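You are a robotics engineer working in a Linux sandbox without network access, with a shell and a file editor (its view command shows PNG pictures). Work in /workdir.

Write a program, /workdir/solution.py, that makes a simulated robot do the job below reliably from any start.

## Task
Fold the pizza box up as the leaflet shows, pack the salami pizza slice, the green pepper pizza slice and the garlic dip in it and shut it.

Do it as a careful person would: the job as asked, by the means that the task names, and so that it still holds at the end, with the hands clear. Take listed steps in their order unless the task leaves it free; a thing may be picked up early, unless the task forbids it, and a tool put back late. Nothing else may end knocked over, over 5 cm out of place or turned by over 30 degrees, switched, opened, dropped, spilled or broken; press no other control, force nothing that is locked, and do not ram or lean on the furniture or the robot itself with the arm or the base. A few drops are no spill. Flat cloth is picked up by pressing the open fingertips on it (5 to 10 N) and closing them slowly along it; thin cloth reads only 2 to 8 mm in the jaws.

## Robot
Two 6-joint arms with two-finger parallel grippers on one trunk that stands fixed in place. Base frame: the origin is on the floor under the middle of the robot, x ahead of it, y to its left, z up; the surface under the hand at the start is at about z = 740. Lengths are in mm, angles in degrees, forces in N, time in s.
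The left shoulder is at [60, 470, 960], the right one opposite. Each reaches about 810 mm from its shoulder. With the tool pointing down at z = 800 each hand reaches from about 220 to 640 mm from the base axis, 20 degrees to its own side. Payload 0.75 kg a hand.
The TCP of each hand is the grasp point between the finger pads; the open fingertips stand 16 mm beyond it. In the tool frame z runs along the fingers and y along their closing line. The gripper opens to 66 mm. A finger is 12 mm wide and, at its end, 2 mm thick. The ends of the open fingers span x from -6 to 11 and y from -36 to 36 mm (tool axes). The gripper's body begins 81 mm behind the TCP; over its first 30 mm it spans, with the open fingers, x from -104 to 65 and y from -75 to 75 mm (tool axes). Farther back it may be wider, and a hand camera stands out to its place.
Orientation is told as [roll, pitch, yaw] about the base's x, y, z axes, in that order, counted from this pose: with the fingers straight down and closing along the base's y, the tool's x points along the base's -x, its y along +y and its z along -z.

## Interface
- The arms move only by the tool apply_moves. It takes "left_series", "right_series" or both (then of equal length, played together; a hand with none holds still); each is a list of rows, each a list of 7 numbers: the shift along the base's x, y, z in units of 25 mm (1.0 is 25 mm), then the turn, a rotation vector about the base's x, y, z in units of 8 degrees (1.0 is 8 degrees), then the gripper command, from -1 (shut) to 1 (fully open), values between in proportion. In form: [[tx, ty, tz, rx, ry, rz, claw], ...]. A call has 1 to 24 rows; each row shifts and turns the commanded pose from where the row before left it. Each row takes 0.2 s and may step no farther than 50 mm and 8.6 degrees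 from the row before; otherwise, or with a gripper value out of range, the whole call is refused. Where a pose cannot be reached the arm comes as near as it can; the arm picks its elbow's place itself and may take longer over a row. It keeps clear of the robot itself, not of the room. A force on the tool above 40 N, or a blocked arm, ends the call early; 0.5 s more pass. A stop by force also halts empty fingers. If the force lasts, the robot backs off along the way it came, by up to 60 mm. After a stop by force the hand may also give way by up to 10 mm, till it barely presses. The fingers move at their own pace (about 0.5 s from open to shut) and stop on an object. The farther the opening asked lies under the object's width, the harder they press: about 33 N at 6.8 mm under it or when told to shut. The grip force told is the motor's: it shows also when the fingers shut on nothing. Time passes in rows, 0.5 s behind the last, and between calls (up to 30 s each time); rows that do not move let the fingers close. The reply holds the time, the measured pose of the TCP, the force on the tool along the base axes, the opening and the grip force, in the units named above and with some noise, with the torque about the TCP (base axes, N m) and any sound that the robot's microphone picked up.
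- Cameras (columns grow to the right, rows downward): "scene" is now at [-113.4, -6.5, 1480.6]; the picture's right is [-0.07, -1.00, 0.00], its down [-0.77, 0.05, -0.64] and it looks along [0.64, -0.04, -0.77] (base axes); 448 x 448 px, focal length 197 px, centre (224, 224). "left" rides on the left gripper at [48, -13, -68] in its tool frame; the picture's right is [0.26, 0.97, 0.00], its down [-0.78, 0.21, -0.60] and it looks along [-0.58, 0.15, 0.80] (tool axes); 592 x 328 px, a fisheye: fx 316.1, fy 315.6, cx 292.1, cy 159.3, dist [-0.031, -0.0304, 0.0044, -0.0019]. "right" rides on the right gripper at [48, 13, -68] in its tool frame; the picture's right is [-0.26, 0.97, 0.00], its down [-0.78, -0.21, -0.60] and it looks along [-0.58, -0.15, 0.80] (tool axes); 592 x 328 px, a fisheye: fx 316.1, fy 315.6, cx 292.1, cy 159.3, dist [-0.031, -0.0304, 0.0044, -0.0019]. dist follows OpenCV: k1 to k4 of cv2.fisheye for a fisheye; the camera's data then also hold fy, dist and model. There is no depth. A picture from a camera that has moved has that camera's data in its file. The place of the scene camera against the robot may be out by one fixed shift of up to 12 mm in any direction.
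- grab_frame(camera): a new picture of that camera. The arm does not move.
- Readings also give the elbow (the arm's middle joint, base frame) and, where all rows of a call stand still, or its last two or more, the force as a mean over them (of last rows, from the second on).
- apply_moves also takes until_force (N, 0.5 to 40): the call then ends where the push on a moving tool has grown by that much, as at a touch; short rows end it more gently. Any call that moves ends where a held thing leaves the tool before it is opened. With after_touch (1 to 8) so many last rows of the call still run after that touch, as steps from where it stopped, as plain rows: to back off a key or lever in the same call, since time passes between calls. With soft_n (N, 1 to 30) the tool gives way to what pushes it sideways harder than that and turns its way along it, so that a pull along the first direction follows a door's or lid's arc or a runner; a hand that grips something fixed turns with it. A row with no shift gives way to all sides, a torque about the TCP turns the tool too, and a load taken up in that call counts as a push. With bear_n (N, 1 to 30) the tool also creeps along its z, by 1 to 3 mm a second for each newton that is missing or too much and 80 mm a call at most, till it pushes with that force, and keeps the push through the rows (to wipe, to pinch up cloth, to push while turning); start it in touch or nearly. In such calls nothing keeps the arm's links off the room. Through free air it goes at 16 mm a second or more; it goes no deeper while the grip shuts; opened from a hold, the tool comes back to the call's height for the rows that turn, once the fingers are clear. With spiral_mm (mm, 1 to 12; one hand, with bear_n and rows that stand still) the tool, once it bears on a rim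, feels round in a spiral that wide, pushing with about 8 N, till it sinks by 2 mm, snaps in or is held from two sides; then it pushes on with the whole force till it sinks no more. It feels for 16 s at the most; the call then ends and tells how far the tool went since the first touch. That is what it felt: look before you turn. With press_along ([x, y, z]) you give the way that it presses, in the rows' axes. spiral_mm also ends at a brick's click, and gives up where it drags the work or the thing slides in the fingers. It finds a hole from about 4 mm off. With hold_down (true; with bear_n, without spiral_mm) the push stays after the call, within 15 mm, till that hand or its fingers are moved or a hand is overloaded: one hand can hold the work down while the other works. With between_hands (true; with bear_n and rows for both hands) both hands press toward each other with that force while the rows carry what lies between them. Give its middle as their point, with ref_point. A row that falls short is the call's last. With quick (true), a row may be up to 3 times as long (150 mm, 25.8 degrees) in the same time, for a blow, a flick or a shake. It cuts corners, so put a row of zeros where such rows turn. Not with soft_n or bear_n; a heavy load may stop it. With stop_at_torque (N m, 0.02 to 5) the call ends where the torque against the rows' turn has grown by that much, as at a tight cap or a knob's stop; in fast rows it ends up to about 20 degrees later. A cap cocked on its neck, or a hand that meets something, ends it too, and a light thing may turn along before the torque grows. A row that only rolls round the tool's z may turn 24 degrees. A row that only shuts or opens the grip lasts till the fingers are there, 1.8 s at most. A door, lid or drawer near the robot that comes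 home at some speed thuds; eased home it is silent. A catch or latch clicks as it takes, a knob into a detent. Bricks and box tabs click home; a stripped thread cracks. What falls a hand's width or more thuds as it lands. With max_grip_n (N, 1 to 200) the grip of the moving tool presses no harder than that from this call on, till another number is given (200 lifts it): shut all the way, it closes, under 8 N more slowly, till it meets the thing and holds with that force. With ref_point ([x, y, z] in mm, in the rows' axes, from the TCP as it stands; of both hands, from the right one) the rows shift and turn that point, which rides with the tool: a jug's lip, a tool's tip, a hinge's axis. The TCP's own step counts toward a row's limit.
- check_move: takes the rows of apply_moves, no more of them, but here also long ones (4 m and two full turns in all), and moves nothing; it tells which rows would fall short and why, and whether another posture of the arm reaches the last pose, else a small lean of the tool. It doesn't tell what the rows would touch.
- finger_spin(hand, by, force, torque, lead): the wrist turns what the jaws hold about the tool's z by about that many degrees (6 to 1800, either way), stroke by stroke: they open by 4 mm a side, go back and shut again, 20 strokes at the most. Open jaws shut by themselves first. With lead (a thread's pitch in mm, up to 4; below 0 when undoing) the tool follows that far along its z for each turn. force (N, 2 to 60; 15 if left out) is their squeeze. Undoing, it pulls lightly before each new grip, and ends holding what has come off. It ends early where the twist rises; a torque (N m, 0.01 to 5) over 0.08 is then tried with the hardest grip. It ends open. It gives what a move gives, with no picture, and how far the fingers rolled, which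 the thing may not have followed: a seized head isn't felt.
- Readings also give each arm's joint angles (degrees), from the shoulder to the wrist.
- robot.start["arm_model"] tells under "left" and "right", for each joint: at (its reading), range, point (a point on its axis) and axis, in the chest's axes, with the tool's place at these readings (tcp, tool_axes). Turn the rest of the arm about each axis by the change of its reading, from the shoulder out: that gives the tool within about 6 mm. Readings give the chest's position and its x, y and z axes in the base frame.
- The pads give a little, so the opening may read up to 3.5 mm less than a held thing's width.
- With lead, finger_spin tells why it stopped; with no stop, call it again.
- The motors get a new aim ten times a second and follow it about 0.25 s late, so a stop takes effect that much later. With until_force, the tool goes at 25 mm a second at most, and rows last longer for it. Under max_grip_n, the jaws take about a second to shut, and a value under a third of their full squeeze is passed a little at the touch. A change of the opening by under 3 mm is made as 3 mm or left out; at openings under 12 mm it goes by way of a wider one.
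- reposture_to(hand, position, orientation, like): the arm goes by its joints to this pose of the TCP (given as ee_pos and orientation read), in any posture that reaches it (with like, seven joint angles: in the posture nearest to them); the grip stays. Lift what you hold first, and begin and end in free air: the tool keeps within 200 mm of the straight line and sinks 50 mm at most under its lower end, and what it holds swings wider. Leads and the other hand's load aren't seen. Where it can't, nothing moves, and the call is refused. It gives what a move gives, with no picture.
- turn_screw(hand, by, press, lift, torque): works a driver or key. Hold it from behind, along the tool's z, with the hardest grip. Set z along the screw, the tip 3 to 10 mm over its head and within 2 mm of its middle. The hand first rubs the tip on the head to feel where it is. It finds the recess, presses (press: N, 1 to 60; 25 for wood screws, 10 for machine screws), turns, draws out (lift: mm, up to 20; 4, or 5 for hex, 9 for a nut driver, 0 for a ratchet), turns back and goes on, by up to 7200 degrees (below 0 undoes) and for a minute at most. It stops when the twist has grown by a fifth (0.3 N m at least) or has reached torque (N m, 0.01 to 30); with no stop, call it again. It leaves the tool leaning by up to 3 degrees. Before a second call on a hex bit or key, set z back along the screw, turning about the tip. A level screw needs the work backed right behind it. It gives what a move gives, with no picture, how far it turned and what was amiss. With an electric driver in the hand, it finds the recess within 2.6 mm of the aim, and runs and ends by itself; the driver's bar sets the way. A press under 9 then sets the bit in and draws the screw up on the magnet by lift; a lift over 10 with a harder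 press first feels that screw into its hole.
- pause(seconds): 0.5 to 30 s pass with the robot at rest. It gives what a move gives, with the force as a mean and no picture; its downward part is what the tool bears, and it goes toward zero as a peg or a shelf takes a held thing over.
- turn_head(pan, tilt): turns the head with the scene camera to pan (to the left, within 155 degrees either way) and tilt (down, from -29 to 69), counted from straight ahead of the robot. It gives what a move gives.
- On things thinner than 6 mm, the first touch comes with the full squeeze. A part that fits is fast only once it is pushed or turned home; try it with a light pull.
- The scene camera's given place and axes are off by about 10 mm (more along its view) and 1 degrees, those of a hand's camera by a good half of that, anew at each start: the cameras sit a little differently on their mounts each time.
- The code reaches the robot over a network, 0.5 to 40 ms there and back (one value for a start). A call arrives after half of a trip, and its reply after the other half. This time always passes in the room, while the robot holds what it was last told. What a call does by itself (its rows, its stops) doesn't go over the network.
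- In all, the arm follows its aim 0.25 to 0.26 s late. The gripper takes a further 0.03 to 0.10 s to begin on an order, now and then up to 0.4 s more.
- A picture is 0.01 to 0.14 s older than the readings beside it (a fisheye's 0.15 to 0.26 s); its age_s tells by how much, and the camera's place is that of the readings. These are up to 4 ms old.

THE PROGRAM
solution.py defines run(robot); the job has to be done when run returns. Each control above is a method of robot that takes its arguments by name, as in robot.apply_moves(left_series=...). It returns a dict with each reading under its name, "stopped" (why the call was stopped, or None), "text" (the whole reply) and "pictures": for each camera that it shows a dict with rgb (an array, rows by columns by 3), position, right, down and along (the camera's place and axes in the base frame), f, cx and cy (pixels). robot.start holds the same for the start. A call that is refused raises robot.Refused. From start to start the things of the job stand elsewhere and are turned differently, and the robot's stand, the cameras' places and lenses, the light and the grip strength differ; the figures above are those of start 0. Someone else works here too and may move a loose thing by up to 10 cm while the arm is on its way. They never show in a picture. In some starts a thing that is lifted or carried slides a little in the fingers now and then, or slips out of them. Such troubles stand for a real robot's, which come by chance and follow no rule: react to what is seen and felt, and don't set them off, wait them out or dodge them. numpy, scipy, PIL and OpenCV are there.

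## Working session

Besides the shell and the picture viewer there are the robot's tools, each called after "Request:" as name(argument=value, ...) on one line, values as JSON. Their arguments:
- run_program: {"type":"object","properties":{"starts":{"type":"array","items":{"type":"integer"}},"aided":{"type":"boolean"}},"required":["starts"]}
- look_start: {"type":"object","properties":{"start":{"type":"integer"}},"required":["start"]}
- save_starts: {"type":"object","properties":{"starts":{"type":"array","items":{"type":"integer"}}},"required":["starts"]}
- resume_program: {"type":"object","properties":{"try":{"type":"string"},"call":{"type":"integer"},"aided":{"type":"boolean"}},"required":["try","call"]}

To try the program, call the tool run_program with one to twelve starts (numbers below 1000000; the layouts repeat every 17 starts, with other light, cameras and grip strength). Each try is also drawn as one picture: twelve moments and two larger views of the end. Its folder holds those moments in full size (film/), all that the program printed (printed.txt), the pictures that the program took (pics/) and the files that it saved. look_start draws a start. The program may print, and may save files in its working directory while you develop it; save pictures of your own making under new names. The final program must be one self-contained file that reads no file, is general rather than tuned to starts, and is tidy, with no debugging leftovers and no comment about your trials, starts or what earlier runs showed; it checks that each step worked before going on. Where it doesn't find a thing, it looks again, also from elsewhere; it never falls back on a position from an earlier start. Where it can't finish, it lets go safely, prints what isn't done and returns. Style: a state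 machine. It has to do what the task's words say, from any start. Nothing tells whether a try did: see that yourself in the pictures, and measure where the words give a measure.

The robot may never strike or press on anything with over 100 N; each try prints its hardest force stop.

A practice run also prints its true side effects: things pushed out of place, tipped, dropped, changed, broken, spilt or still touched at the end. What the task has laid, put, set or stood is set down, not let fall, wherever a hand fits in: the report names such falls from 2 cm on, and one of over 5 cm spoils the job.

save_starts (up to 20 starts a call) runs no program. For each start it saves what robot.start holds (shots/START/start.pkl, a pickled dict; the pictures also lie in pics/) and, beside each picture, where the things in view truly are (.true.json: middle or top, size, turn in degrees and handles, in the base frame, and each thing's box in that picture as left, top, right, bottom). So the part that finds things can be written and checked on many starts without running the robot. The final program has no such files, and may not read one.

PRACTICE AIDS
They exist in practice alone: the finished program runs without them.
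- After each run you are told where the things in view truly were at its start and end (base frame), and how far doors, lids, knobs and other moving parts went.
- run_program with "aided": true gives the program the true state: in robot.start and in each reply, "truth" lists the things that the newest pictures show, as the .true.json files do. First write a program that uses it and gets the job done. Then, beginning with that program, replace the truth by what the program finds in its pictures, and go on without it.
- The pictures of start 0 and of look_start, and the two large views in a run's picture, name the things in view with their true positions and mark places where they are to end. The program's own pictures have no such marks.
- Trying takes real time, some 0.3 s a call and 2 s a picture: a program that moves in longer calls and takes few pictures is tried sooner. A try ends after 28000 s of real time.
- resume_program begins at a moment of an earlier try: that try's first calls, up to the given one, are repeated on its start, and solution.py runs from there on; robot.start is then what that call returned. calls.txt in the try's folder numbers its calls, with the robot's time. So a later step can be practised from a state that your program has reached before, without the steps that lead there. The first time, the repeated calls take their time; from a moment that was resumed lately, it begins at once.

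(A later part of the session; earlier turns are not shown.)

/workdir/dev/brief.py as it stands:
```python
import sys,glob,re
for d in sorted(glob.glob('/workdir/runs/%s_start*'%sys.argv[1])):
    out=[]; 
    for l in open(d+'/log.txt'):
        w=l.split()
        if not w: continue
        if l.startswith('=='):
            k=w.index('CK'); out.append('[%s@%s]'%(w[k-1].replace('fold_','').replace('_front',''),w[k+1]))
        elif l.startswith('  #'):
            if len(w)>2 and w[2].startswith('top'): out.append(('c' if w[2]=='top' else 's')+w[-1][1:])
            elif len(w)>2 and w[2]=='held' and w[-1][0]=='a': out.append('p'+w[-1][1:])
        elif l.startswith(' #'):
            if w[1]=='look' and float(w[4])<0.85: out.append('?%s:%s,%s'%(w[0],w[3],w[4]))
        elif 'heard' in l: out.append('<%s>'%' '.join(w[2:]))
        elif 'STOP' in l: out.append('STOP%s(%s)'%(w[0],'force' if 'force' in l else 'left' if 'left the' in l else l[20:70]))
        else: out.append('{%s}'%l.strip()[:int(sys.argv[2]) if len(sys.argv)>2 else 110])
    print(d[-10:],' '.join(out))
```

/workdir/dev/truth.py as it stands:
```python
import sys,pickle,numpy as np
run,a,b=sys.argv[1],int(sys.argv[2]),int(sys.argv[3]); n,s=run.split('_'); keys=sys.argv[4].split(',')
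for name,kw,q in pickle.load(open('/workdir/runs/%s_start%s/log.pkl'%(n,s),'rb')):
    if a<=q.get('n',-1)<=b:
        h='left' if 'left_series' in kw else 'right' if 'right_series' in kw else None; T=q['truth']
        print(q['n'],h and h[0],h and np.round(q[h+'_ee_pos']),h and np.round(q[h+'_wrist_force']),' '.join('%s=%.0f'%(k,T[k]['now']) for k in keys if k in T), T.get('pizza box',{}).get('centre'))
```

Request:
run_program(starts=[114,115,116,117,118,119,120,121,123,126,128,130], aided=true)

```text
start 114: the program ran to its end; ended at 989 s after 527 calls; force stops 0; side effects: none; picture: runs/081_start114/film.png
truly, at the start (base frame, mm): pizza box middle [306.0, -211.0, 741.0], turned -7.0 degrees; salami pizza slice middle [442.0, 290.0, 761.0], turned -90.0 degrees; pizza box inside top [306.0, -210.0, 743.0], turned -7.0 degrees; green pepper pizza slice middle [355.0, 289.0, 761.0], turned 90.0 degrees; garlic dip middle [260.0, 290.0, 764.0], turned -90.0 degrees; pizza serving board middle [350.0, 290.0, 746.0], turned -90.0 degrees; pizza box back wall middle [320.0, -96.0, 741.0], turned to -0.0 degrees (shut 90.0, open 0.0); pizza box left back ear middle [210.0, -83.0, 741.0], turned to 0.0 degrees (shut 90.0, open 0.0); pizza box lid middle [333.0, 14.0, 741.0], turned to 0.0 degrees (shut 90.0, open 0.0); pizza box left lid wing middle [233.0, 30.0, 741.0], turned to 0.0 degrees (shut 90.0, open 0.0); pizza box right back ear middle [430.0, -110.0, 741.0], turned to 0.0 degrees (shut 90.0, open 0.0); pizza box left side middle [196.0, -198.0, 741.0], turned to 0.0 degrees (shut 90.0, open 0.0); pizza box right lid wing middle [434.0, 5.0, 741.0], turned to 0.0 degrees (shut 90.0, open 0.0); pizza box lid flap middle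 [346.0, 120.0, 741.0], turned to 0.0 degrees (shut 90.0, open 0.0); pizza box right side middle [416.0, -225.0, 741.0], turned to 0.0 degrees (shut 90.0, open 0.0); pizza box front wall middle [292.0, -327.0, 741.0], turned to -0.0 degrees (shut 90.0, open 0.0)
truly, at the end (base frame, mm): pizza box middle [398.0, 14.0, 741.0], turned 177.0 degrees; salami pizza slice middle [431.0, 23.0, 752.0], turned 86.0 degrees; pizza box inside top [398.0, 12.0, 743.0], turned 177.0 degrees; green pepper pizza slice middle [365.0, 20.0, 752.0], turned 90.0 degrees; garlic dip middle [395.0, -30.0, 755.0], turned -105.0 degrees; pizza serving board middle [350.0, 290.0, 746.0], turned -90.0 degrees
truly, parts that move: pizza box back wall turns from 90 (shut) to 0 (open) degrees: -0 at the start, -1.4 to 90.5 on the way, 87.6 at the end; pizza box left back ear turns from 90 (shut) to 0 (open) degrees: 0 at the start, -17 to 155 on the way, 89.5 at the end; pizza box lid turns from 90 (shut) to 0 (open) degrees: 0 at the start, -1.5 to 94.7 on the way, 94.6 at the end; pizza box left lid wing turns from 90 (shut) to 0 (open) degrees: 0 at the start, 0 to 158.9 on the way, 93.8 at the end; pizza box right back ear turns from 90 (shut) to 0 (open) degrees: 0 at the start, -20 to 154.2 on the way, 89.5 at the end; pizza box left side turns from 90 (shut) to 0 (open) degrees: 0 at the start, 0 to 143.5 on the way, 91 at the end; pizza box right lid wing turns from 90 (shut) to 0 (open) degrees: 0 at the start, 0 to 154.9 on the way, 91.8 at the end; pizza box lid flap turns from 90 (shut) to 0 (open) degrees: 0 at the start, 0 to 143.2 on the way, 85.1 at the end

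start 115: the program ran to its end; ended at 1007 s after 535 calls; force stops 2, the hardest at 45 N; side effects: none; picture: runs/081_start115/film.png
truly, at the start (base frame, mm): pizza box middle [309.0, -257.0, 741.0], turned -15.0 degrees; salami pizza slice middle [442.0, 240.0, 761.0], turned -90.0 degrees; pizza box inside top [309.0, -255.0, 743.0], turned -15.0 degrees; green pepper pizza slice middle [355.0, 239.0, 761.0], turned 90.0 degrees; garlic dip middle [260.0, 240.0, 764.0], turned -90.0 degrees; pizza box back wall middle [339.0, -145.0, 741.0], turned to -0.0 degrees (shut 90.0, open 0.0); pizza box right back ear middle [446.0, -174.0, 741.0], turned to 0.0 degrees (shut 90.0, open 0.0); pizza box right side middle [416.0, -286.0, 741.0], turned to 0.0 degrees (shut 90.0, open 0.0); pizza box lid middle [368.0, -38.0, 741.0], turned to 0.0 degrees (shut 90.0, open 0.0); pizza box right lid wing middle [466.0, -61.0, 741.0], turned to 0.0 degrees (shut 90.0, open 0.0); pizza box left back ear middle [232.0, -116.0, 741.0], turned to 0.0 degrees (shut 90.0, open 0.0); pizza serving board middle [350.0, 240.0, 746.0], turned -90.0 degrees; pizza box lid flap middle [396.0, 65.0, 741.0], turned to 0.0 degrees (shut 90.0, open 0.0); pizza box left side middle [201.0, -228.0, 741.0], turned to 0.0 degrees (shut 90.0, open 0.0); pizza box left lid wing middle [271.0, -8.0, 741.0], turned to 0.0 degrees (shut 90.0, open 0.0); pizza box front wall middle [278.0, -369.0, 741.0], turned to -0.0 degrees (shut 90.0, open 0.0)
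truly, at the end (base frame, mm): pizza box middle [398.0, 0.0, 741.0], turned 178.0 degrees; salami pizza slice middle [433.0, 11.0, 752.0], turned 88.0 degrees; pizza box inside top [398.0, -2.0, 743.0], turned 178.0 degrees; green pepper pizza slice middle [367.0, 5.0, 752.0], turned 90.0 degrees; garlic dip middle [399.0, -43.0, 755.0], turned -98.0 degrees; pizza serving board middle [350.0, 240.0, 746.0], turned -90.0 degrees
truly, parts that move: pizza box back wall turns from 90 (shut) to 0 (open) degrees: -0 at the start, -2.2 to 90.5 on the way, 87.6 at the end; pizza box right back ear turns from 90 (shut) to 0 (open) degrees: 0 at the start, -27.8 to 154.7 on the way, 89.4 at the end; pizza box right side turns from 90 (shut) to 0 (open) degrees: 0 at the start, 0 to 148 on the way, 89.6 at the end; pizza box lid turns from 90 (shut) to 0 (open) degrees: 0 at the start, -1.2 to 94.7 on the way, 94.6 at the end; pizza box right lid wing turns from 90 (shut) to 0 (open) degrees: 0 at the start, 0 to 156.2 on the way, 92.2 at the end; pizza box left back ear turns from 90 (shut) to 0 (open) degrees: 0 at the start, -12.9 to 155.3 on the way, 89.4 at the end; pizza box lid flap turns from 90 (shut) to 0 (open) degrees: 0 at the start, 0 to 145.1 on the way, 85.2 at the end; pizza box left side turns from 90 (shut) to 0 (open) degrees: 0 at the start, 0 to 142.1 on the way, 89.6 at the end

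start 116: the program ran to its end; ended at 1095 s after 608 calls; force stops 1, the hardest at 51 N; side effects: none; picture: runs/081_start116/film.png
truly, at the start (base frame, mm): pizza box middle [358.0, -113.0, 741.0], turned 6.0 degrees; salami pizza slice middle [492.0, 341.0, 761.0], turned -90.0 degrees; pizza box inside top [358.0, -111.0, 743.0], turned 6.0 degrees; green pepper pizza slice middle [405.0, 339.0, 761.0], turned 90.0 degrees; garlic dip middle [310.0, 340.0, 764.0], turned -90.0 degrees; pizza box back wall middle [345.0, 3.0, 741.0], turned to -0.0 degrees (shut 90.0, open 0.0); pizza box right back ear middle [456.0, 15.0, 741.0], turned to 0.0 degrees (shut 90.0, open 0.0); pizza box lid middle [333.0, 113.0, 741.0], turned to 0.0 degrees (shut 90.0, open 0.0); pizza box left back ear middle [235.0, -10.0, 741.0], turned to 0.0 degrees (shut 90.0, open 0.0); pizza box right lid wing middle [433.0, 128.0, 741.0], turned to 0.0 degrees (shut 90.0, open 0.0); pizza box left lid wing middle [232.0, 105.0, 741.0], turned to 0.0 degrees (shut 90.0, open 0.0); pizza box right side middle [469.0, -100.0, 741.0], turned to 0.0 degrees (shut 90.0, open 0.0); pizza box left side middle [248.0, -125.0, 741.0], turned to 0.0 degrees (shut 90.0, open 0.0); pizza serving board middle [400.0, 340.0, 746.0], turned -90.0 degrees; pizza box lid flap middle [321.0, 219.0, 741.0], turned to 0.0 degrees (shut 90.0, open 0.0); pizza box front wall middle [371.0, -228.0, 741.0], turned to -0.0 degrees (shut 90.0, open 0.0)
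truly, at the end (base frame, mm): pizza box middle [396.0, 3.0, 741.0], turned 178.0 degrees; salami pizza slice middle [428.0, 12.0, 752.0], turned 88.0 degrees; pizza box inside top [396.0, 1.0, 743.0], turned 178.0 degrees; green pepper pizza slice middle [363.0, 6.0, 752.0], turned 90.0 degrees; garlic dip middle [393.0, -41.0, 755.0], turned -120.0 degrees; pizza serving board middle [400.0, 340.0, 746.0], turned -90.0 degrees
truly, parts that move: pizza box back wall turns from 90 (shut) to 0 (open) degrees: -0 at the start, -4 to 90.5 on the way, 87.6 at the end; pizza box right back ear turns from 90 (shut) to 0 (open) degrees: 0 at the start, -19.8 to 155 on the way, 89.4 at the end; pizza box lid turns from 90 (shut) to 0 (open) degrees: 0 at the start, -1.2 to 94.7 on the way, 94.6 at the end; pizza box left back ear turns from 90 (shut) to 0 (open) degrees: 0 at the start, -12.5 to 155.6 on the way, 89.4 at the end; pizza box right lid wing turns from 90 (shut) to 0 (open) degrees: 0 at the start, 0 to 154.2 on the way, 91.4 at the end; pizza box left lid wing turns from 90 (shut) to 0 (open) degrees: 0 at the start, 0 to 156.5 on the way, 92.7 at the end; pizza box right side turns from 90 (shut) to 0 (open) degrees: 0 at the start, 0 to 144.6 on the way, 89.9 at the end; pizza box left side turns from 90 (shut) to 0 (open) degrees: 0 at the start, 0 to 141.9 on the way, 89.7 at the end

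start 117: the program ran to its end; ended at 1005 s after 559 calls; force stops 0; side effects: none; picture: runs/081_start117/film.png
truly, at the start (base frame, mm): pizza box middle [409.0, -217.0, 741.0], turned -8.0 degrees; salami pizza slice middle [542.0, 241.0, 761.0], turned -90.0 degrees; pizza box inside top [409.0, -216.0, 743.0], turned -8.0 degrees; green pepper pizza slice middle [455.0, 239.0, 761.0], turned 90.0 degrees; garlic dip middle [360.0, 240.0, 764.0], turned -90.0 degrees; pizza box left back ear middle [316.0, -86.0, 741.0], turned to 0.0 degrees (shut 90.0, open 0.0); pizza serving board middle [450.0, 240.0, 746.0], turned -90.0 degrees; pizza box back wall middle [426.0, -102.0, 741.0], turned to -0.0 degrees (shut 90.0, open 0.0); pizza box left lid wing middle [343.0, 26.0, 741.0], turned to 0.0 degrees (shut 90.0, open 0.0); pizza box lid middle [442.0, 8.0, 741.0], turned to 0.0 degrees (shut 90.0, open 0.0); pizza box left side middle [299.0, -201.0, 741.0], turned to 0.0 degrees (shut 90.0, open 0.0); pizza box lid flap middle [458.0, 113.0, 741.0], turned to 0.0 degrees (shut 90.0, open 0.0); pizza box right back ear middle [536.0, -119.0, 741.0], turned to 0.0 degrees (shut 90.0, open 0.0); pizza box right lid wing middle [543.0, -4.0, 741.0], turned to 0.0 degrees (shut 90.0, open 0.0); pizza box right side middle [519.0, -234.0, 741.0], turned to 0.0 degrees (shut 90.0, open 0.0); pizza box left front ear middle [282.0, -317.0, 741.0], turned to -0.0 degrees (shut 90.0, open 0.0)
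truly, at the end (base frame, mm): pizza box middle [410.0, 5.0, 741.0], turned 180.0 degrees; salami pizza slice middle [444.0, 14.0, 752.0], turned 89.0 degrees; pizza box inside top [410.0, 3.0, 743.0], turned 180.0 degrees; green pepper pizza slice middle [377.0, 10.0, 752.0], turned 93.0 degrees; garlic dip middle [408.0, -39.0, 755.0], turned -106.0 degrees; pizza serving board middle [450.0, 240.0, 746.0], turned -90.0 degrees
truly, parts that move: pizza box left back ear turns from 90 (shut) to 0 (open) degrees: 0 at the start, -8.5 to 157.3 on the way, 89.4 at the end; pizza box back wall turns from 90 (shut) to 0 (open) degrees: -0 at the start, -1.7 to 90.6 on the way, 87.6 at the end; pizza box left lid wing turns from 90 (shut) to 0 (open) degrees: 0 at the start, 0 to 150.9 on the way, 89.2 at the end; pizza box lid turns from 90 (shut) to 0 (open) degrees: 0 at the start, -1.2 to 94.7 on the way, 94.6 at the end; pizza box left side turns from 90 (shut) to 0 (open) degrees: 0 at the start, 0 to 140.1 on the way, 89.6 at the end; pizza box lid flap turns from 90 (shut) to 0 (open) degrees: 0 at the start, 0 to 142.8 on the way, 85.1 at the end; pizza box right back ear turns from 90 (shut) to 0 (open) degrees: 0 at the start, -22.8 to 155.9 on the way, 89.4 at the end; pizza box right lid wing turns from 90 (shut) to 0 (open) degrees: 0 at the start, 0 to 153 on the way, 90.8 at the end

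start 118: the program ran to its end; ended at 1013 s after 548 calls; force stops 0; side effects: none; picture: runs/081_start118/film.png
truly, at the start (base frame, mm): pizza box middle [328.0, -195.0, 741.0], turned 6.0 degrees; salami pizza slice middle [492.0, 291.0, 761.0], turned -90.0 degrees; pizza box inside top [328.0, -193.0, 743.0], turned 6.0 degrees; green pepper pizza slice middle [405.0, 289.0, 761.0], turned 90.0 degrees; garlic dip middle [310.0, 290.0, 764.0], turned -90.0 degrees; pizza box lid flap middle [292.0, 137.0, 741.0], turned to 0.0 degrees (shut 90.0, open 0.0); pizza box lid middle [304.0, 31.0, 741.0], turned to 0.0 degrees (shut 90.0, open 0.0); pizza box right lid wing middle [404.0, 45.0, 741.0], turned to 0.0 degrees (shut 90.0, open 0.0); pizza box back wall middle [316.0, -80.0, 741.0], turned to -0.0 degrees (shut 90.0, open 0.0); pizza box left back ear middle [206.0, -92.0, 741.0], turned to 0.0 degrees (shut 90.0, open 0.0); pizza serving board middle [400.0, 290.0, 746.0], turned -90.0 degrees; pizza box left lid wing middle [203.0, 23.0, 741.0], turned to 0.0 degrees (shut 90.0, open 0.0); pizza box right back ear middle [426.0, -68.0, 741.0], turned to 0.0 degrees (shut 90.0, open 0.0); pizza box left side middle [218.0, -207.0, 741.0], turned to 0.0 degrees (shut 90.0, open 0.0); pizza box right side middle [439.0, -183.0, 741.0], turned to 0.0 degrees (shut 90.0, open 0.0); pizza box front wall middle [341.0, -311.0, 741.0], turned to -0.0 degrees (shut 90.0, open 0.0)
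truly, at the end (base frame, mm): pizza box middle [392.0, 13.0, 741.0], turned 178.0 degrees; salami pizza slice middle [425.0, 20.0, 752.0], turned 87.0 degrees; pizza box inside top [392.0, 11.0, 743.0], turned 178.0 degrees; green pepper pizza slice middle [358.0, 16.0, 752.0], turned 91.0 degrees; garlic dip middle [390.0, -31.0, 755.0], turned -112.0 degrees; pizza serving board middle [400.0, 290.0, 746.0], turned -90.0 degrees
truly, parts that move: pizza box lid flap turns from 90 (shut) to 0 (open) degrees: 0 at the start, 0 to 143.7 on the way, 85.1 at the end; pizza box lid turns from 90 (shut) to 0 (open) degrees: 0 at the start, -1.2 to 94.7 on the way, 94.6 at the end; pizza box right lid wing turns from 90 (shut) to 0 (open) degrees: 0 at the start, 0 to 153.1 on the way, 90.9 at the end; pizza box back wall turns from 90 (shut) to 0 (open) degrees: -0 at the start, -1.6 to 90.5 on the way, 87.6 at the end; pizza box left back ear turns from 90 (shut) to 0 (open) degrees: 0 at the start, -13.8 to 154.4 on the way, 89.4 at the end; pizza box left lid wing turns from 90 (shut) to 0 (open) degrees: 0 at the start, 0 to 161.3 on the way, 94.7 at the end; pizza box right back ear turns from 90 (shut) to 0 (open) degrees: 0 at the start, -24.7 to 151.5 on the way, 89.4 at the end; pizza box left side turns from 90 (shut) to 0 (open) degrees: 0 at the start, 0 to 142.6 on the way, 89.6 at the end

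start 119: the program ran to its end; ended at 1164 s after 631 calls; force stops 0; side effects: none; picture: runs/081_start119/film.png
truly, at the start (base frame, mm): pizza box middle [539.0, -265.0, 741.0], turned 5.0 degrees; salami pizza slice middle [636.0, 243.0, 761.0], turned -90.0 degrees; pizza box inside top [539.0, -264.0, 743.0], turned 5.0 degrees; green pepper pizza slice middle [549.0, 242.0, 761.0], turned 90.0 degrees; garlic dip middle [454.0, 243.0, 764.0], turned -90.0 degrees; pizza box lid flap middle [508.0, 67.0, 741.0], turned to 0.0 degrees (shut 90.0, open 0.0); pizza serving board middle [544.0, 243.0, 746.0], turned -90.0 degrees; pizza box left back ear middle [418.0, -160.0, 741.0], turned to 0.0 degrees (shut 90.0, open 0.0); pizza box left lid wing middle [417.0, -45.0, 741.0], turned to 0.0 degrees (shut 90.0, open 0.0); pizza box left side middle [428.0, -275.0, 741.0], turned to 0.0 degrees (shut 90.0, open 0.0); pizza box lid middle [518.0, -39.0, 741.0], turned to 0.0 degrees (shut 90.0, open 0.0); pizza box back wall middle [528.0, -149.0, 741.0], turned to -0.0 degrees (shut 90.0, open 0.0); pizza box right lid wing middle [618.0, -26.0, 741.0], turned to 0.0 degrees (shut 90.0, open 0.0); pizza box left front ear middle [439.0, -392.0, 741.0], turned to -0.0 degrees (shut 90.0, open 0.0); pizza box right back ear middle [639.0, -140.0, 741.0], turned to 0.0 degrees (shut 90.0, open 0.0)
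truly, at the end (base frame, mm): pizza box middle [433.0, 8.0, 741.0], turned 177.0 degrees; salami pizza slice middle [467.0, 13.0, 752.0], turned 85.0 degrees; pizza box inside top [433.0, 6.0, 743.0], turned 177.0 degrees; green pepper pizza slice middle [399.0, 12.0, 752.0], turned 89.0 degrees; garlic dip middle [432.0, -41.0, 755.0], turned -114.0 degrees; pizza serving board middle [544.0, 243.0, 746.0], turned -90.0 degrees
truly, parts that move: pizza box lid flap turns from 90 (shut) to 0 (open) degrees: 0 at the start, 0 to 141.7 on the way, 85.1 at the end; pizza box left back ear turns from 90 (shut) to 0 (open) degrees: 0 at the start, -8.4 to 155.9 on the way, 89.4 at the end; pizza box left lid wing turns from 90 (shut) to 0 (open) degrees: 0 at the start, 0 to 157 on the way, 92.7 at the end; pizza box left side turns from 90 (shut) to 0 (open) degrees: 0 at the start, 0 to 140 on the way, 89.7 at the end; pizza box lid turns from 90 (shut) to 0 (open) degrees: 0 at the start, -1.6 to 94.7 on the way, 94.6 at the end; pizza box back wall turns from 90 (shut) to 0 (open) degrees: -0 at the start, -1.5 to 90.5 on the way, 87.6 at the end; pizza box right lid wing turns from 90 (shut) to 0 (open) degrees: 0 at the start, 0 to 153.9 on the way, 91.1 at the end; pizza box left front ear turns from 90 (shut) to 0 (open) degrees: -0 at the start, -8.1 to 157.7 on the way, 89.6 at the end

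start 120: the program ran to its end; ended at 1093 s after 607 calls; force stops 0; side effects: none; picture: runs/081_start120/film.png
truly, at the start (base frame, mm): pizza box middle [496.0, -273.0, 741.0], turned 10.0 degrees; salami pizza slice middle [642.0, 240.0, 761.0], turned -90.0 degrees; pizza box inside top [495.0, -272.0, 743.0], turned 10.0 degrees; green pepper pizza slice middle [555.0, 239.0, 761.0], turned 90.0 degrees; garlic dip middle [460.0, 240.0, 764.0], turned -90.0 degrees; pizza serving board middle [550.0, 240.0, 746.0], turned -90.0 degrees; pizza box left lid wing middle [355.0, -65.0, 741.0], turned to 0.0 degrees (shut 90.0, open 0.0); pizza box lid flap middle [436.0, 55.0, 741.0], turned to 0.0 degrees (shut 90.0, open 0.0); pizza box left back ear middle [366.0, -179.0, 741.0], turned to 0.0 degrees (shut 90.0, open 0.0); pizza box lid middle [455.0, -50.0, 741.0], turned to 0.0 degrees (shut 90.0, open 0.0); pizza box back wall middle [475.0, -159.0, 741.0], turned to -0.0 degrees (shut 90.0, open 0.0); pizza box left side middle [386.0, -293.0, 741.0], turned to 0.0 degrees (shut 90.0, open 0.0); pizza box right lid wing middle [554.0, -28.0, 741.0], turned to 0.0 degrees (shut 90.0, open 0.0); pizza box right back ear middle [584.0, -140.0, 741.0], turned to 0.0 degrees (shut 90.0, open 0.0)
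truly, at the end (base frame, mm): pizza box middle [423.0, 4.0, 741.0], turned 175.0 degrees; salami pizza slice middle [460.0, 9.0, 752.0], turned 82.0 degrees; pizza box inside top [423.0, 2.0, 743.0], turned 175.0 degrees; green pepper pizza slice middle [388.0, 10.0, 752.0], turned 88.0 degrees; garlic dip middle [421.0, -39.0, 755.0], turned -116.0 degrees
truly, parts that move: pizza box left lid wing turns from 90 (shut) to 0 (open) degrees: 0 at the start, 0 to 157.8 on the way, 93.2 at the end; pizza box lid flap turns from 90 (shut) to 0 (open) degrees: 0 at the start, 0 to 142.1 on the way, 85.1 at the end; pizza box left back ear turns from 90 (shut) to 0 (open) degrees: 0 at the start, -10 to 155.6 on the way, 89.4 at the end; pizza box lid turns from 90 (shut) to 0 (open) degrees: 0 at the start, -1.7 to 94.7 on the way, 94.6 at the end; pizza box back wall turns from 90 (shut) to 0 (open) degrees: -0 at the start, -2.5 to 90.5 on the way, 87.6 at the end; pizza box left side turns from 90 (shut) to 0 (open) degrees: 0 at the start, 0 to 140.8 on the way, 89.6 at the end; pizza box right lid wing turns from 90 (shut) to 0 (open) degrees: 0 at the start, 0 to 152.9 on the way, 90.4 at the end; pizza box right back ear turns from 90 (shut) to 0 (open) degrees: 0 at the start, -19.9 to 156.2 on the way, 89.4 at the end

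start 121: the program ran to its end; ended at 1000 s after 556 calls; force stops 0; side effects: none; picture: runs/081_start121/film.png
truly, at the start (base frame, mm): pizza box middle [264.0, -195.0, 741.0], turned -5.0 degrees; salami pizza slice middle [442.0, 291.0, 761.0], turned -90.0 degrees; pizza box inside top [264.0, -193.0, 743.0], turned -5.0 degrees; green pepper pizza slice middle [355.0, 289.0, 761.0], turned 90.0 degrees; garlic dip middle [260.0, 290.0, 764.0], turned -90.0 degrees; pizza box right back ear middle [385.0, -90.0, 741.0], turned to 0.0 degrees (shut 90.0, open 0.0); pizza box back wall middle [275.0, -79.0, 741.0], turned to -0.0 degrees (shut 90.0, open 0.0); pizza box right side middle [375.0, -205.0, 741.0], turned to 0.0 degrees (shut 90.0, open 0.0); pizza serving board middle [350.0, 290.0, 746.0], turned -90.0 degrees; pizza box right lid wing middle [386.0, 25.0, 741.0], turned to 0.0 degrees (shut 90.0, open 0.0); pizza box lid middle [285.0, 32.0, 741.0], turned to 0.0 degrees (shut 90.0, open 0.0); pizza box left back ear middle [164.0, -69.0, 741.0], turned to 0.0 degrees (shut 90.0, open 0.0); pizza box left side middle [153.0, -184.0, 741.0], turned to -0.0 degrees (shut 90.0, open 0.0); pizza box right front ear middle [363.0, -322.0, 741.0], turned to -0.0 degrees (shut 90.0, open 0.0); pizza box lid flap middle [295.0, 138.0, 741.0], turned to 0.0 degrees (shut 90.0, open 0.0); pizza box front wall middle [253.0, -310.0, 741.0], turned to -0.0 degrees (shut 90.0, open 0.0)
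truly, at the end (base frame, mm): pizza box middle [402.0, 1.0, 741.0], turned 176.0 degrees; salami pizza slice middle [437.0, 11.0, 752.0], turned 85.0 degrees; pizza box inside top [402.0, -1.0, 743.0], turned 176.0 degrees; green pepper pizza slice middle [367.0, 9.0, 752.0], turned 89.0 degrees; garlic dip middle [399.0, -43.0, 755.0], turned -104.0 degrees; pizza serving board middle [350.0, 290.0, 746.0], turned -90.0 degrees
truly, parts that move: pizza box right back ear turns from 90 (shut) to 0 (open) degrees: 0 at the start, -12.4 to 157.6 on the way, 89.5 at the end; pizza box back wall turns from 90 (shut) to 0 (open) degrees: -0 at the start, -1 to 90.6 on the way, 87.6 at the end; pizza box right side turns from 90 (shut) to 0 (open) degrees: 0 at the start, 0 to 141.9 on the way, 90.6 at the end; pizza box right lid wing turns from 90 (shut) to 0 (open) degrees: 0 at the start, 0 to 153 on the way, 90.4 at the end; pizza box lid turns from 90 (shut) to 0 (open) degrees: 0 at the start, -1.2 to 94.7 on the way, 94.6 at the end; pizza box left back ear turns from 90 (shut) to 0 (open) degrees: 0 at the start, -11.8 to 157.6 on the way, 89.4 at the end; pizza box left side turns from 90 (shut) to 0 (open) degrees: -0 at the start, -0 to 141.6 on the way, 90 at the end; pizza box right front ear turns from 90 (shut) to 0 (open) degrees: -0 at the start, -12.1 to 156 on the way, 89.6 at the end

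start 123: the program ran to its end; ended at 1013 s after 548 calls; force stops 0; side effects: none; picture: runs/081_start123/film.png
truly, at the start (base frame, mm): pizza box middle [352.0, -178.0, 741.0], turned -9.0 degrees; salami pizza slice middle [492.0, 291.0, 761.0], turned -90.0 degrees; pizza box inside top [352.0, -177.0, 743.0], turned -9.0 degrees; green pepper pizza slice middle [405.0, 289.0, 761.0], turned 90.0 degrees; garlic dip middle [310.0, 290.0, 764.0], turned -90.0 degrees; pizza box left back ear middle [260.0, -47.0, 741.0], turned to 0.0 degrees (shut 90.0, open 0.0); pizza box back wall middle [370.0, -63.0, 741.0], turned to -0.0 degrees (shut 90.0, open 0.0); pizza box left side middle [242.0, -161.0, 741.0], turned to 0.0 degrees (shut 90.0, open 0.0); pizza box left lid wing middle [288.0, 65.0, 741.0], turned to 0.0 degrees (shut 90.0, open 0.0); pizza box lid middle [387.0, 46.0, 741.0], turned to 0.0 degrees (shut 90.0, open 0.0); pizza serving board middle [400.0, 290.0, 746.0], turned -90.0 degrees; pizza box right back ear middle [480.0, -81.0, 741.0], turned to 0.0 degrees (shut 90.0, open 0.0); pizza box lid flap middle [404.0, 151.0, 741.0], turned to 0.0 degrees (shut 90.0, open 0.0); pizza box left front ear middle [224.0, -277.0, 741.0], turned to -0.0 degrees (shut 90.0, open 0.0); pizza box right lid wing middle [488.0, 34.0, 741.0], turned to 0.0 degrees (shut 90.0, open 0.0); pizza box right side middle [462.0, -196.0, 741.0], turned to 0.0 degrees (shut 90.0, open 0.0)
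truly, at the end (base frame, mm): pizza box middle [396.0, -6.0, 741.0], turned 175.0 degrees; salami pizza slice middle [425.0, 3.0, 752.0], turned 84.0 degrees; pizza box inside top [396.0, -8.0, 743.0], turned 175.0 degrees; green pepper pizza slice middle [359.0, 2.0, 752.0], turned 88.0 degrees; garlic dip middle [388.0, -46.0, 755.0], turned -110.0 degrees; pizza serving board middle [400.0, 290.0, 746.0], turned -90.0 degrees
truly, parts that move: pizza box left back ear turns from 90 (shut) to 0 (open) degrees: 0 at the start, -10 to 158.6 on the way, 89.4 at the end; pizza box back wall turns from 90 (shut) to 0 (open) degrees: -0 at the start, -1.3 to 90.5 on the way, 87.6 at the end; pizza box left side turns from 90 (shut) to 0 (open) degrees: 0 at the start, 0 to 140.8 on the way, 89.7 at the end; pizza box left lid wing turns from 90 (shut) to 0 (open) degrees: 0 at the start, 0 to 158.5 on the way, 93.4 at the end; pizza box lid turns from 90 (shut) to 0 (open) degrees: 0 at the start, -1.2 to 94.7 on the way, 94.6 at the end; pizza box right back ear turns from 90 (shut) to 0 (open) degrees: 0 at the start, -18.7 to 149.6 on the way, 89.4 at the end; pizza box lid flap turns from 90 (shut) to 0 (open) degrees: 0 at the start, 0 to 144.1 on the way, 85.1 at the end; pizza box left front ear turns from 90 (shut) to 0 (open) degrees: -0 at the start, -9.8 to 157.9 on the way, 89.6 at the end

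start 126: the program ran to its end; ended at 1062 s after 589 calls; force stops 1, the hardest at 40 N; side effects: none; picture: runs/081_start126/film.png
truly, at the start (base frame, mm): pizza box middle [406.0, -88.0, 741.0], turned 3.0 degrees; salami pizza slice middle [542.0, 391.0, 761.0], turned -90.0 degrees; pizza box inside top [406.0, -86.0, 743.0], turned 3.0 degrees; green pepper pizza slice middle [455.0, 389.0, 761.0], turned 90.0 degrees; garlic dip middle [360.0, 390.0, 764.0], turned -90.0 degrees; pizza box back wall middle [399.0, 28.0, 741.0], turned to -0.0 degrees (shut 90.0, open 0.0); pizza box left back ear middle [289.0, 21.0, 741.0], turned to 0.0 degrees (shut 90.0, open 0.0); pizza box left side middle [295.0, -94.0, 741.0], turned to 0.0 degrees (shut 90.0, open 0.0); pizza box lid middle [393.0, 139.0, 741.0], turned to 0.0 degrees (shut 90.0, open 0.0); pizza box left lid wing middle [292.0, 136.0, 741.0], turned to 0.0 degrees (shut 90.0, open 0.0); pizza box right back ear middle [510.0, 34.0, 741.0], turned to 0.0 degrees (shut 90.0, open 0.0); pizza box right side middle [517.0, -81.0, 741.0], turned to 0.0 degrees (shut 90.0, open 0.0); pizza box right lid wing middle [494.0, 148.0, 741.0], turned to 0.0 degrees (shut 90.0, open 0.0); pizza box front wall middle [413.0, -204.0, 741.0], turned to -0.0 degrees (shut 90.0, open 0.0); pizza box left front ear middle [302.0, -212.0, 741.0], turned to -0.0 degrees (shut 90.0, open 0.0); pizza box wall top middle [415.0, -232.0, 741.0], turned to -0.0 degrees (shut 90.0, open 0.0)
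truly, at the end (base frame, mm): pizza box middle [411.0, -2.0, 741.0], turned 175.0 degrees; salami pizza slice middle [444.0, 4.0, 752.0], turned 85.0 degrees; pizza box inside top [411.0, -4.0, 743.0], turned 175.0 degrees; green pepper pizza slice middle [377.0, 6.0, 752.0], turned 89.0 degrees; garlic dip middle [408.0, -44.0, 755.0], turned -131.0 degrees; pizza serving board middle [450.0, 390.0, 746.0], turned -90.0 degrees
truly, parts that move: pizza box back wall turns from 90 (shut) to 0 (open) degrees: -0 at the start, -1 to 90.6 on the way, 87.6 at the end; pizza box left back ear turns from 90 (shut) to 0 (open) degrees: 0 at the start, -7.7 to 156.5 on the way, 89.5 at the end; pizza box left side turns from 90 (shut) to 0 (open) degrees: 0 at the start, 0 to 139.7 on the way, 91 at the end; pizza box lid turns from 90 (shut) to 0 (open) degrees: 0 at the start, -1.2 to 94.7 on the way, 94.6 at the end; pizza box left lid wing turns from 90 (shut) to 0 (open) degrees: 0 at the start, 0 to 160 on the way, 94.4 at the end; pizza box right back ear turns from 90 (shut) to 0 (open) degrees: 0 at the start, -14 to 157.8 on the way, 89.5 at the end; pizza box right side turns from 90 (shut) to 0 (open) degrees: 0 at the start, 0 to 142.6 on the way, 90.3 at the end; pizza box right lid wing turns from 90 (shut) to 0 (open) degrees: 0 at the start, 0 to 152.8 on the way, 90.6 at the end

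start 128: the program ran to its end; ended at 1000 s after 543 calls; force stops 0; side effects: none; picture: runs/081_start128/film.png
truly, at the start (base frame, mm): pizza box middle [322.0, -167.0, 741.0], turned 12.0 degrees; salami pizza slice middle [489.0, 345.0, 761.0], turned -90.0 degrees; pizza box inside top [322.0, -166.0, 743.0], turned 12.0 degrees; green pepper pizza slice middle [402.0, 344.0, 761.0], turned 90.0 degrees; garlic dip middle [307.0, 345.0, 764.0], turned -90.0 degrees; pizza serving board middle [397.0, 345.0, 746.0], turned -90.0 degrees; pizza box back wall middle [299.0, -53.0, 741.0], turned to -0.0 degrees (shut 90.0, open 0.0); pizza box lid middle [276.0, 55.0, 741.0], turned to -0.0 degrees (shut 90.0, open 0.0); pizza box left back ear middle [190.0, -76.0, 741.0], turned to 0.0 degrees (shut 90.0, open 0.0); pizza box right back ear middle [408.0, -32.0, 741.0], turned to 0.0 degrees (shut 90.0, open 0.0); pizza box left lid wing middle [177.0, 38.0, 741.0], turned to 0.0 degrees (shut 90.0, open 0.0); pizza box right lid wing middle [375.0, 79.0, 741.0], turned to 0.0 degrees (shut 90.0, open 0.0); pizza box lid flap middle [255.0, 160.0, 741.0], turned to 0.0 degrees (shut 90.0, open 0.0); pizza box left side middle [213.0, -190.0, 741.0], turned to -0.0 degrees (shut 90.0, open 0.0); pizza box right side middle [431.0, -145.0, 741.0], turned to 0.0 degrees (shut 90.0, open 0.0); pizza box front wall middle [346.0, -281.0, 741.0], turned to -0.0 degrees (shut 90.0, open 0.0)
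truly, at the end (base frame, mm): pizza box middle [402.0, 10.0, 741.0], turned 176.0 degrees; salami pizza slice middle [436.0, 17.0, 752.0], turned 86.0 degrees; pizza box inside top [402.0, 8.0, 743.0], turned 176.0 degrees; green pepper pizza slice middle [369.0, 15.0, 752.0], turned 87.0 degrees; garlic dip middle [399.0, -34.0, 755.0], turned -119.0 degrees; pizza serving board middle [397.0, 345.0, 746.0], turned -90.0 degrees
truly, parts that move: pizza box back wall turns from 90 (shut) to 0 (open) degrees: -0 at the start, -2.3 to 90.7 on the way, 87.6 at the end; pizza box lid turns from 90 (shut) to 0 (open) degrees: -0 at the start, -1.2 to 94.7 on the way, 94.6 at the end; pizza box left back ear turns from 90 (shut) to 0 (open) degrees: 0 at the start, -8 to 156.1 on the way, 89.4 at the end; pizza box right back ear turns from 90 (shut) to 0 (open) degrees: 0 at the start, -23.4 to 152 on the way, 89.4 at the end; pizza box left lid wing turns from 90 (shut) to 0 (open) degrees: 0 at the start, 0 to 153.6 on the way, 90.5 at the end; pizza box right lid wing turns from 90 (shut) to 0 (open) degrees: 0 at the start, 0 to 152.5 on the way, 90.3 at the end; pizza box lid flap turns from 90 (shut) to 0 (open) degrees: 0 at the start, 0 to 142.1 on the way, 85.1 at the end; pizza box left side turns from 90 (shut) to 0 (open) degrees: -0 at the start, -0 to 139.8 on the way, 89.7 at the end

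start 130: the program ran to its end; ended at 1153 s after 622 calls; force stops 0; side effects: none; picture: runs/081_start130/film.png
truly, at the start (base frame, mm): pizza box middle [485.0, -262.0, 741.0], turned 7.0 degrees; salami pizza slice middle [634.0, 302.0, 761.0], turned -91.0 degrees; pizza box inside top [485.0, -260.0, 743.0], turned 7.0 degrees; green pepper pizza slice middle [547.0, 302.0, 761.0], turned 89.0 degrees; garlic dip middle [452.0, 304.0, 764.0], turned -91.0 degrees; pizza box left back ear middle [362.0, -160.0, 741.0], turned to 0.0 degrees (shut 90.0, open 0.0); pizza box lid flap middle [447.0, 70.0, 741.0], turned to 0.0 degrees (shut 90.0, open 0.0); pizza box left lid wing middle [358.0, -44.0, 741.0], turned to 0.0 degrees (shut 90.0, open 0.0); pizza serving board middle [542.0, 303.0, 746.0], turned -91.0 degrees; pizza box back wall middle [472.0, -146.0, 741.0], turned to -0.0 degrees (shut 90.0, open 0.0); pizza box left side middle [375.0, -275.0, 741.0], turned to 0.0 degrees (shut 90.0, open 0.0); pizza box lid middle [459.0, -36.0, 741.0], turned to 0.0 degrees (shut 90.0, open 0.0); pizza box right back ear middle [582.0, -134.0, 741.0], turned to 0.0 degrees (shut 90.0, open 0.0); pizza box right lid wing middle [559.0, -21.0, 741.0], turned to 0.0 degrees (shut 90.0, open 0.0); pizza box left front ear middle [388.0, -391.0, 741.0], turned to -0.0 degrees (shut 90.0, open 0.0); pizza box right side middle [596.0, -249.0, 741.0], turned to 0.0 degrees (shut 90.0, open 0.0)
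truly, at the end (base frame, mm): pizza box middle [413.0, 5.0, 741.0], turned 175.0 degrees; salami pizza slice middle [447.0, 13.0, 752.0], turned 83.0 degrees; pizza box inside top [413.0, 3.0, 743.0], turned 175.0 degrees; green pepper pizza slice middle [379.0, 13.0, 752.0], turned 88.0 degrees; garlic dip middle [408.0, -37.0, 755.0], turned -123.0 degrees; pizza serving board middle [542.0, 303.0, 746.0], turned -91.0 degrees
truly, parts that move: pizza box left back ear turns from 90 (shut) to 0 (open) degrees: 0 at the start, -18 to 154.3 on the way, 89.4 at the end; pizza box lid flap turns from 90 (shut) to 0 (open) degrees: 0 at the start, 0 to 140.8 on the way, 85.1 at the end; pizza box left lid wing turns from 90 (shut) to 0 (open) degrees: 0 at the start, 0 to 161.7 on the way, 95.7 at the end; pizza box back wall turns from 90 (shut) to 0 (open) degrees: -0 at the start, -4.1 to 90.7 on the way, 87.6 at the end; pizza box left side turns from 90 (shut) to 0 (open) degrees: 0 at the start, 0 to 143.9 on the way, 89.6 at the end; pizza box lid turns from 90 (shut) to 0 (open) degrees: 0 at the start, -1.7 to 94.7 on the way, 94.6 at the end; pizza box right back ear turns from 90 (shut) to 0 (open) degrees: 0 at the start, -26 to 156.4 on the way, 89.4 at the end; pizza box right lid wing turns from 90 (shut) to 0 (open) degrees: 0 at the start, 0 to 154.2 on the way, 91 at the end
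```

```bash
cd /workdir && rm -rf dev/src_v2 && cp -r src dev/src_v2 && python3 dev/brief.py 081 | sed 's/\[pack@[0-9]*\]/P/g; s/\[survey@0\] \[sides@[0-9]*\]//'
```

```text
1_start114  [side-@13] c52 s136 p144 [side+@63] c0 c14 c69 s138 p145 [ears@123] [raise@187] [roll@236] <click, click> ?#250:n108,0.79 [lock@250] [back@255] [flaps@285] [wing+@285] c63 s139 p155 [wing-@320] c22 c90 s150 p159 [flap@363] c66 s143 p143 P P P P [shut@493] {END t=989 real=1454 398,14,741 y177 t0}
1_start115  [side+@13] c7 c58 s137 p148 [side-@86] c53 STOP#106(force) s63 STOP#116(left) s130 p142 [ears@134] [raise@198] [roll@245] STOP#248(left) STOP#256(force) <click, click> [lock@266] [back@271] [flaps@302] [wing+@302] c54 s143 p156 [wing-@335] c15 c92 s146 p156 [flap@377] c65 s145 p145 P P P P [shut@500] {END t=1007 real=1456 398,0,741 y178 t0}
1_start116  [side-@13] c51 STOP#56(force) s66 s135 p142 [side+@83] c15 s55 s73 s139 p145 [ears@161] [raise@228] [roll@275] STOP#278(left) <click, click> [lock@289] [back@295] [flaps@325] [wing+@325] c57 s143 p154 [wing-@363] c16 c84 s144 p156 [flap@406] c62 s138 p143 P P P P [shut@574] {END t=1095 real=1551 396,3,741 y178 t0}
1_start117  [side-@13] c52 STOP#51(left) s94 s132 p140 [side+@76] c16 c72 STOP#109(left) s133 p146 [ears@127] [raise@193] [roll@243] <click, click> [lock@256] [back@262] [flaps@295] [wing+@295] c61 s147 p153 [wing-@333] c23 s107 s145 p151 [flap@380] c67 s140 p143 P P P P [shut@523] {END t=1005 real=1427 410,5,741 y180 t0}
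1_start118  [side-@13] c52 s74 STOP#56(left) s130 p143 [side+@71] c3 c54 s74 s139 p146 [ears@144] [raise@201] [roll@246] <click, click> [lock@271] [back@277] [flaps@309] [wing+@309] c60 s140 p153 [wing-@341] c12 c80 s154 p161 [flap@383] c61 s142 p144 P P P P [shut@514] {END t=1014 real=1479 392,13,741 y178 t0}
1_start119  [side+@13] c2 c51 s70 s139 p147 [side-@91] c50 STOP#131(left) s111 p140 [ears@146] [raise@216] [roll@270] <click, click> [lock@308] [back@314] [flaps@346] [wing+@346] c61 s141 p154 [wing-@378] c15 c82 s149 p157 [flap@453] c62 s133 p142 P P P P [shut@597] {END t=1164 real=1620 433,8,741 y177 t0}
1_start120  [side-@13] c51 s135 p141 [side+@64] c10 c62 s137 p145 [ears@134] [raise@194] [roll@246] <click, click> [lock@259] [back@265] [flaps@298] [wing+@298] c66 s126 p153 [wing-@330] c11 c69 s142 p158 [flap@416] c58 s142 p142 P P P P [shut@571] {END t=1093 real=1546 423,4,741 y175 t0}
1_start121  [side-@13] c50 s75 s131 p142 [side+@84] c0 c10 c60 s136 p142 [ears@142] [raise@204] [roll@251] <click, click> ?#265:n116,0.81 [lock@265] [back@270] [flaps@301] [wing+@301] c61 s137 p153 [wing-@334] c12 c75 s145 p152 [flap@377] c60 s144 p144 P P P P [shut@521] {END t=1000 real=1468 402,1,741 y176 t0}
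1_start123  [side-@16] c53 s138 p141 [side+@71] STOP#80(left) c18 s63 s137 p144 [ears@120] [raise@180] [roll@231] <click, click> ?#244:n116,0.80 [lock@244] [back@249] [flaps@282] [wing+@282] c69 s142 p153 [wing-@317] c17 c83 s140 p152 p158 [flap@366] c62 s144 p142 P P P P [shut@514] {END t=1013 real=1455 396,-6,741 y175 t0}
1_start126  [side-@13] c50 STOP#54(force) s73 STOP#64(left) s132 p140 [side+@81] c4 STOP#122(left) c22 s70 s130 p143 [ears@164] [raise@227] [roll@278] <click, click> ?#291:n43,0.84 [lock@291] [back@296] [flaps@328] [wing+@328] c63 s134 p153 [wing-@361] c11 c67 s146 p160 [flap@411] c60 s137 p142 P P P P [shut@555] {END t=1062 real=1525 411,-2,741 y175 t0}
1_start128  [side-@13] c54 s138 p140 [side+@62] c9 c60 s135 p146 [ears@129] [raise@192] [roll@244] <click, click> ?#258:n109,0.80 [lock@258] [back@263] [flaps@294] [wing+@294] c67 s142 p152 [wing-@331] c22 c89 s152 p154 [flap@373] c67 s142 p142 P P P P [shut@507] {END t=1000 real=1416 402,10,741 y176 t0}
1_start130  [side+@13] c17 c76 s136 p147 [side-@77] c57 STOP#106(left) s136 p144 [ears@135] [raise@210] [roll@263] STOP#266(left) <click, click> [lock@277] [back@283] [flaps@314] [wing+@314] c66 s140 p154 [wing-@350] c22 c94 s154 p162 [flap@430] c63 s139 p141 P P P P [shut@586] {END t=1153 real=1591 413,5,741 y175 t0}
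```

```bash
cd /workdir && for p in "115 106" "116 56" "126 54" "115 256"; do set -- $p; grep -B3 -A2 "^#$2 STOP" runs/081_start$1/log.txt | cut -c1-140; echo; done; cat dev/calls.py | head -20
```

```text
  #97 side- top i-10,4 o28,40 F22,11 w52/8 a53
 #101 look r n94 0.97 s1.2 at 378,-262,-13 off 1,-2,0.1 z-0.1 si-=28~2(23)
  #104 side- pinch i-19,2 o42,1 F23,5 w61/10 a24
#106 STOP stopped in row 3 (right hand): the force on the tool passed its limit at 45 N (the reading
  #107 side- top108/42/34 i-11,11 o16,37 F1,-1 w37/2 a63
 #111 look r n78 0.96 s1.6 at 391,-264,-10 off -1,-3,0.6 z-0.1 si-=43~1(42)

  #41 side- top i-8,6 o29,40 F26,12 w50/9 a51
 #45 look r n84 1.00 s2.6 at 410,-226,11 off 1,-2,1.9 z-0.0 si-=23~2(22)
  #54 side- pinch i-16,3 o43,2 F26,7 w59/6 a22
#56 STOP stopped in row 3 (right hand): the force on the tool passed its limit at 51 N (the reading
  #57 side- top102/42/37 i-5,12 o20,37 F-1,-1 w36/2 a66
 #61 look r n81 0.98 s0.8 at 414,-225,11 off -2,-3,1.4 z-0.0 si-=42~2(38)

  #41 side- top i-6,4 o31,37 F22,16 w49/9 a50
 #45 look r n83 0.99 s1.6 at 418,-199,2 off -2,-2,-1.7 z0.1 si-=29~2(20)
  #52 side- pinch i-19,2 o42,1 F28,9 w61/13 a21
#54 STOP stopped in row 3 (right hand): the force on the tool passed its limit at 40 N (the reading
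  #55 side- top110/42/32 i-12,8 o17,36 F2,-4 w40/3 a73
 #59 look r n75 0.99 s1.0 at 422,-198,3 off -4,-2,-1.9 z0.2 si-=50~2(46)

  #253 in104 p4,-84,22 F-1,2,4 w10/17 341,-103,741 y174 t0 fr=90 to=70 in=109 si+=89 fe+=90 be+=92 si-=88 fe-=90 be-=92
  #254 home p4,-83,22 F8,-12,16 w9/16 341,-103,741 y174 t0 fr=90 to=69 in=109 si+=89 fe+=90 be+=92 si-=88 fe-=90 be-=92
  #255 home p4,-82,17 F4,-5,19 w11/16 341,-103,741 y174 t0 fr=90 to=69 in=110 si+=89 fe+=90 be+=92 si-=88 fe-=91 be-=92
#256 STOP stopped in row 3 (right hand): the force on the tool passed its limit at 43 N (the reading
  #257 lower p2,-92,18 F5,-8,1 w28/0 341,-102,741 y174 t0 fr=90 to=74 in=104 si+=89 fe+=90 be+=92 si-=88 fe-=90 be-=92
  #258 again86 p2,-80,15 F12,-23,11 w10/14 341,-102,741 y174 t0 fr=90 to=76 in=105 si+=89 fe+=90 be+=92 si-=89 fe-=90 be-=92

import sys,pickle,numpy as np
np.set_printoptions(precision=0,suppress=True,linewidth=200)
run,a,b=sys.argv[1],int(sys.argv[2]),int(sys.argv[3]); n,s=run.split('_')
for name,kw,q in pickle.load(open('/workdir/runs/%s_start%s/log.pkl'%(n,s),'rb')):
    if a<=q.get('n',-1)<=b:
        h='left' if 'left_series' in kw else 'right' if 'right_series' in kw else None
        if h is None: print(q['n'],name); continue
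        rows=np.array(kw[h+'_series'])
        print(q['n'],h[0],len(rows),'d',rows[:,:3].sum(0)*25,'p',np.array(q[h+'_ee_pos']),'F',np.array(q[h+'_wrist_force']),'w%.0f/%.0f'%(q[h+'_opening'],q[h+'_finger_force']),'q',np.array(q[h+'_joint angles'])[[0,1,3,4,5,6]])
```

```bash
cd /workdir && python3 dev/calls.py 081_115 104 106; python3 dev/calls.py 081_116 54 56; python3 dev/calls.py 081_126 52 54;  python3 dev/truth.py 081_116 54 56 side-; grep -h "side[+-] pinch\|side[+-] top[0-9]" runs/081_start1{14,20,28,30,21}/log.txt | grep -B1 "top[0-9]" | cut -c1-90 | grep -v '^--' | head -24
```

```text
104 r 8 d [ -2. -11. -16.] p [ 282. -237.  759.] F [-6. -1. 23.] w61/10 q [ 47.  22. 127.  -1.  30. -31.]
105 r 9 d [32. -3. 12.] p [ 305. -241.  773.] F [-11.  -1.  27.] w44/11 q [ 28.  40. 101.  28.  76. -67.]
106 r 3 d [ 2. -1. -4.] p [ 303. -239.  777.] F [1. 0. 1.] w37/2 q [ 28.  40. 101.  28.  77. -67.]
54 r 8 d [  2.  -8. -14.] p [ 311. -246.  759.] F [-7. -2. 26.] w59/6 q [ 41.  24. 124.   2.  33. -62.]
55 r 9 d [33. 13. 17.] p [ 332. -234.  778.] F [-14.  -6.  30.] w44/14 q [ 31.  47.  85.  18.  90. -79.]
56 r 3 d [ 1.  1. -5.] p [ 329. -235.  781.] F [ 1.  0. -1.] w36/2 q [ 31.  48.  84.  18.  92. -79.]
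52 r 8 d [ -2. -12. -19.] p [ 321. -199.  758.] F [-9. -3. 28.] w61/13 q [ 47.  28. 115.  -4.  36. -45.]
53 r 9 d [31. -0.  9.] p [ 338. -201.  769.] F [-16.  -7.  28.] w44/14 q [ 34.  51.  79.  19.  90. -66.]
54 r 3 d [ 4. -0. -4.] p [ 340. -201.  771.] F [4. 3. 2.] w40/3 q [ 34.  51.  78.  19.  91. -66.]
54 r [ 311. -246.  759.] [-7. -2. 26.] side-=22 [409.0, -224.0, 741.0]
55 r [ 332. -234.  778.] [-14.  -6.  30.] side-=78 [409.0, -223.0, 741.0]
56 r [ 329. -235.  781.] [ 1.  0. -1.] side-=71 [415.0, -222.0, 742.0]
  #44 side- pinch i-19,3 o42,2 F30,11 w61/12 a23
  #48 side- top132/42/14 i-10,9 o-9,10 F27,13 w2/33 a136
  #106 side+ pinch i-21,2 o36,1 F23,7 w58/3 a38
  #110 side+ top132/42/15 i-14,10 o-12,12 F16,9 w2/20 a138
  #47 side- pinch i-18,0 o42,-0 F23,8 w60/6 a22
  #51 side- top132/42/14 i-8,4 o-6,5 F22,18 w2/22 a135
  #113 side+ pinch i-22,1 o38,-1 F21,7 w59/6 a34
  #117 side+ top131/42/15 i-12,9 o-11,11 F20,11 w2/22 a137
  #44 side- pinch i-22,1 o41,0 F24,7 w63/14 a24
  #48 side- top131/42/15 i-13,9 o-12,10 F27,14 w2/30 a138
  #112 side+ pinch i-25,1 o40,-1 F21,11 w65/14 a27
  #115 side+ top131/42/16 i-15,7 o-13,9 F20,11 w2/23 a135
  #57 side+ pinch i-26,2 o33,1 F23,4 w58/3 a40
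  #60 side+ top131/42/18 i-25,4 o-13,15 F17,10 w15/3 a136
  #117 side- pinch i-21,2 o40,1 F22,7 w62/11 a26
  #121 side- top131/42/15 i-12,8 o-10,10 F25,18 w2/22 a136
  #55 side- pinch i-16,3 o44,2 F22,7 w60/10 a22
  #56 side- top78/42/51 i-5,7 o23,35 F24,15 w40/13 a75
  #67 side- pinch i-22,2 o36,1 F20,7 w58/1 a37
  #70 side- top131/42/18 i-18,4 o-9,12 F21,11 w13/0 a131
  #125 side+ pinch i-20,0 o39,-0 F19,10 w58/6 a29
  #128 side+ top132/42/15 i-15,6 o-13,8 F16,11 w3/15 a136
```

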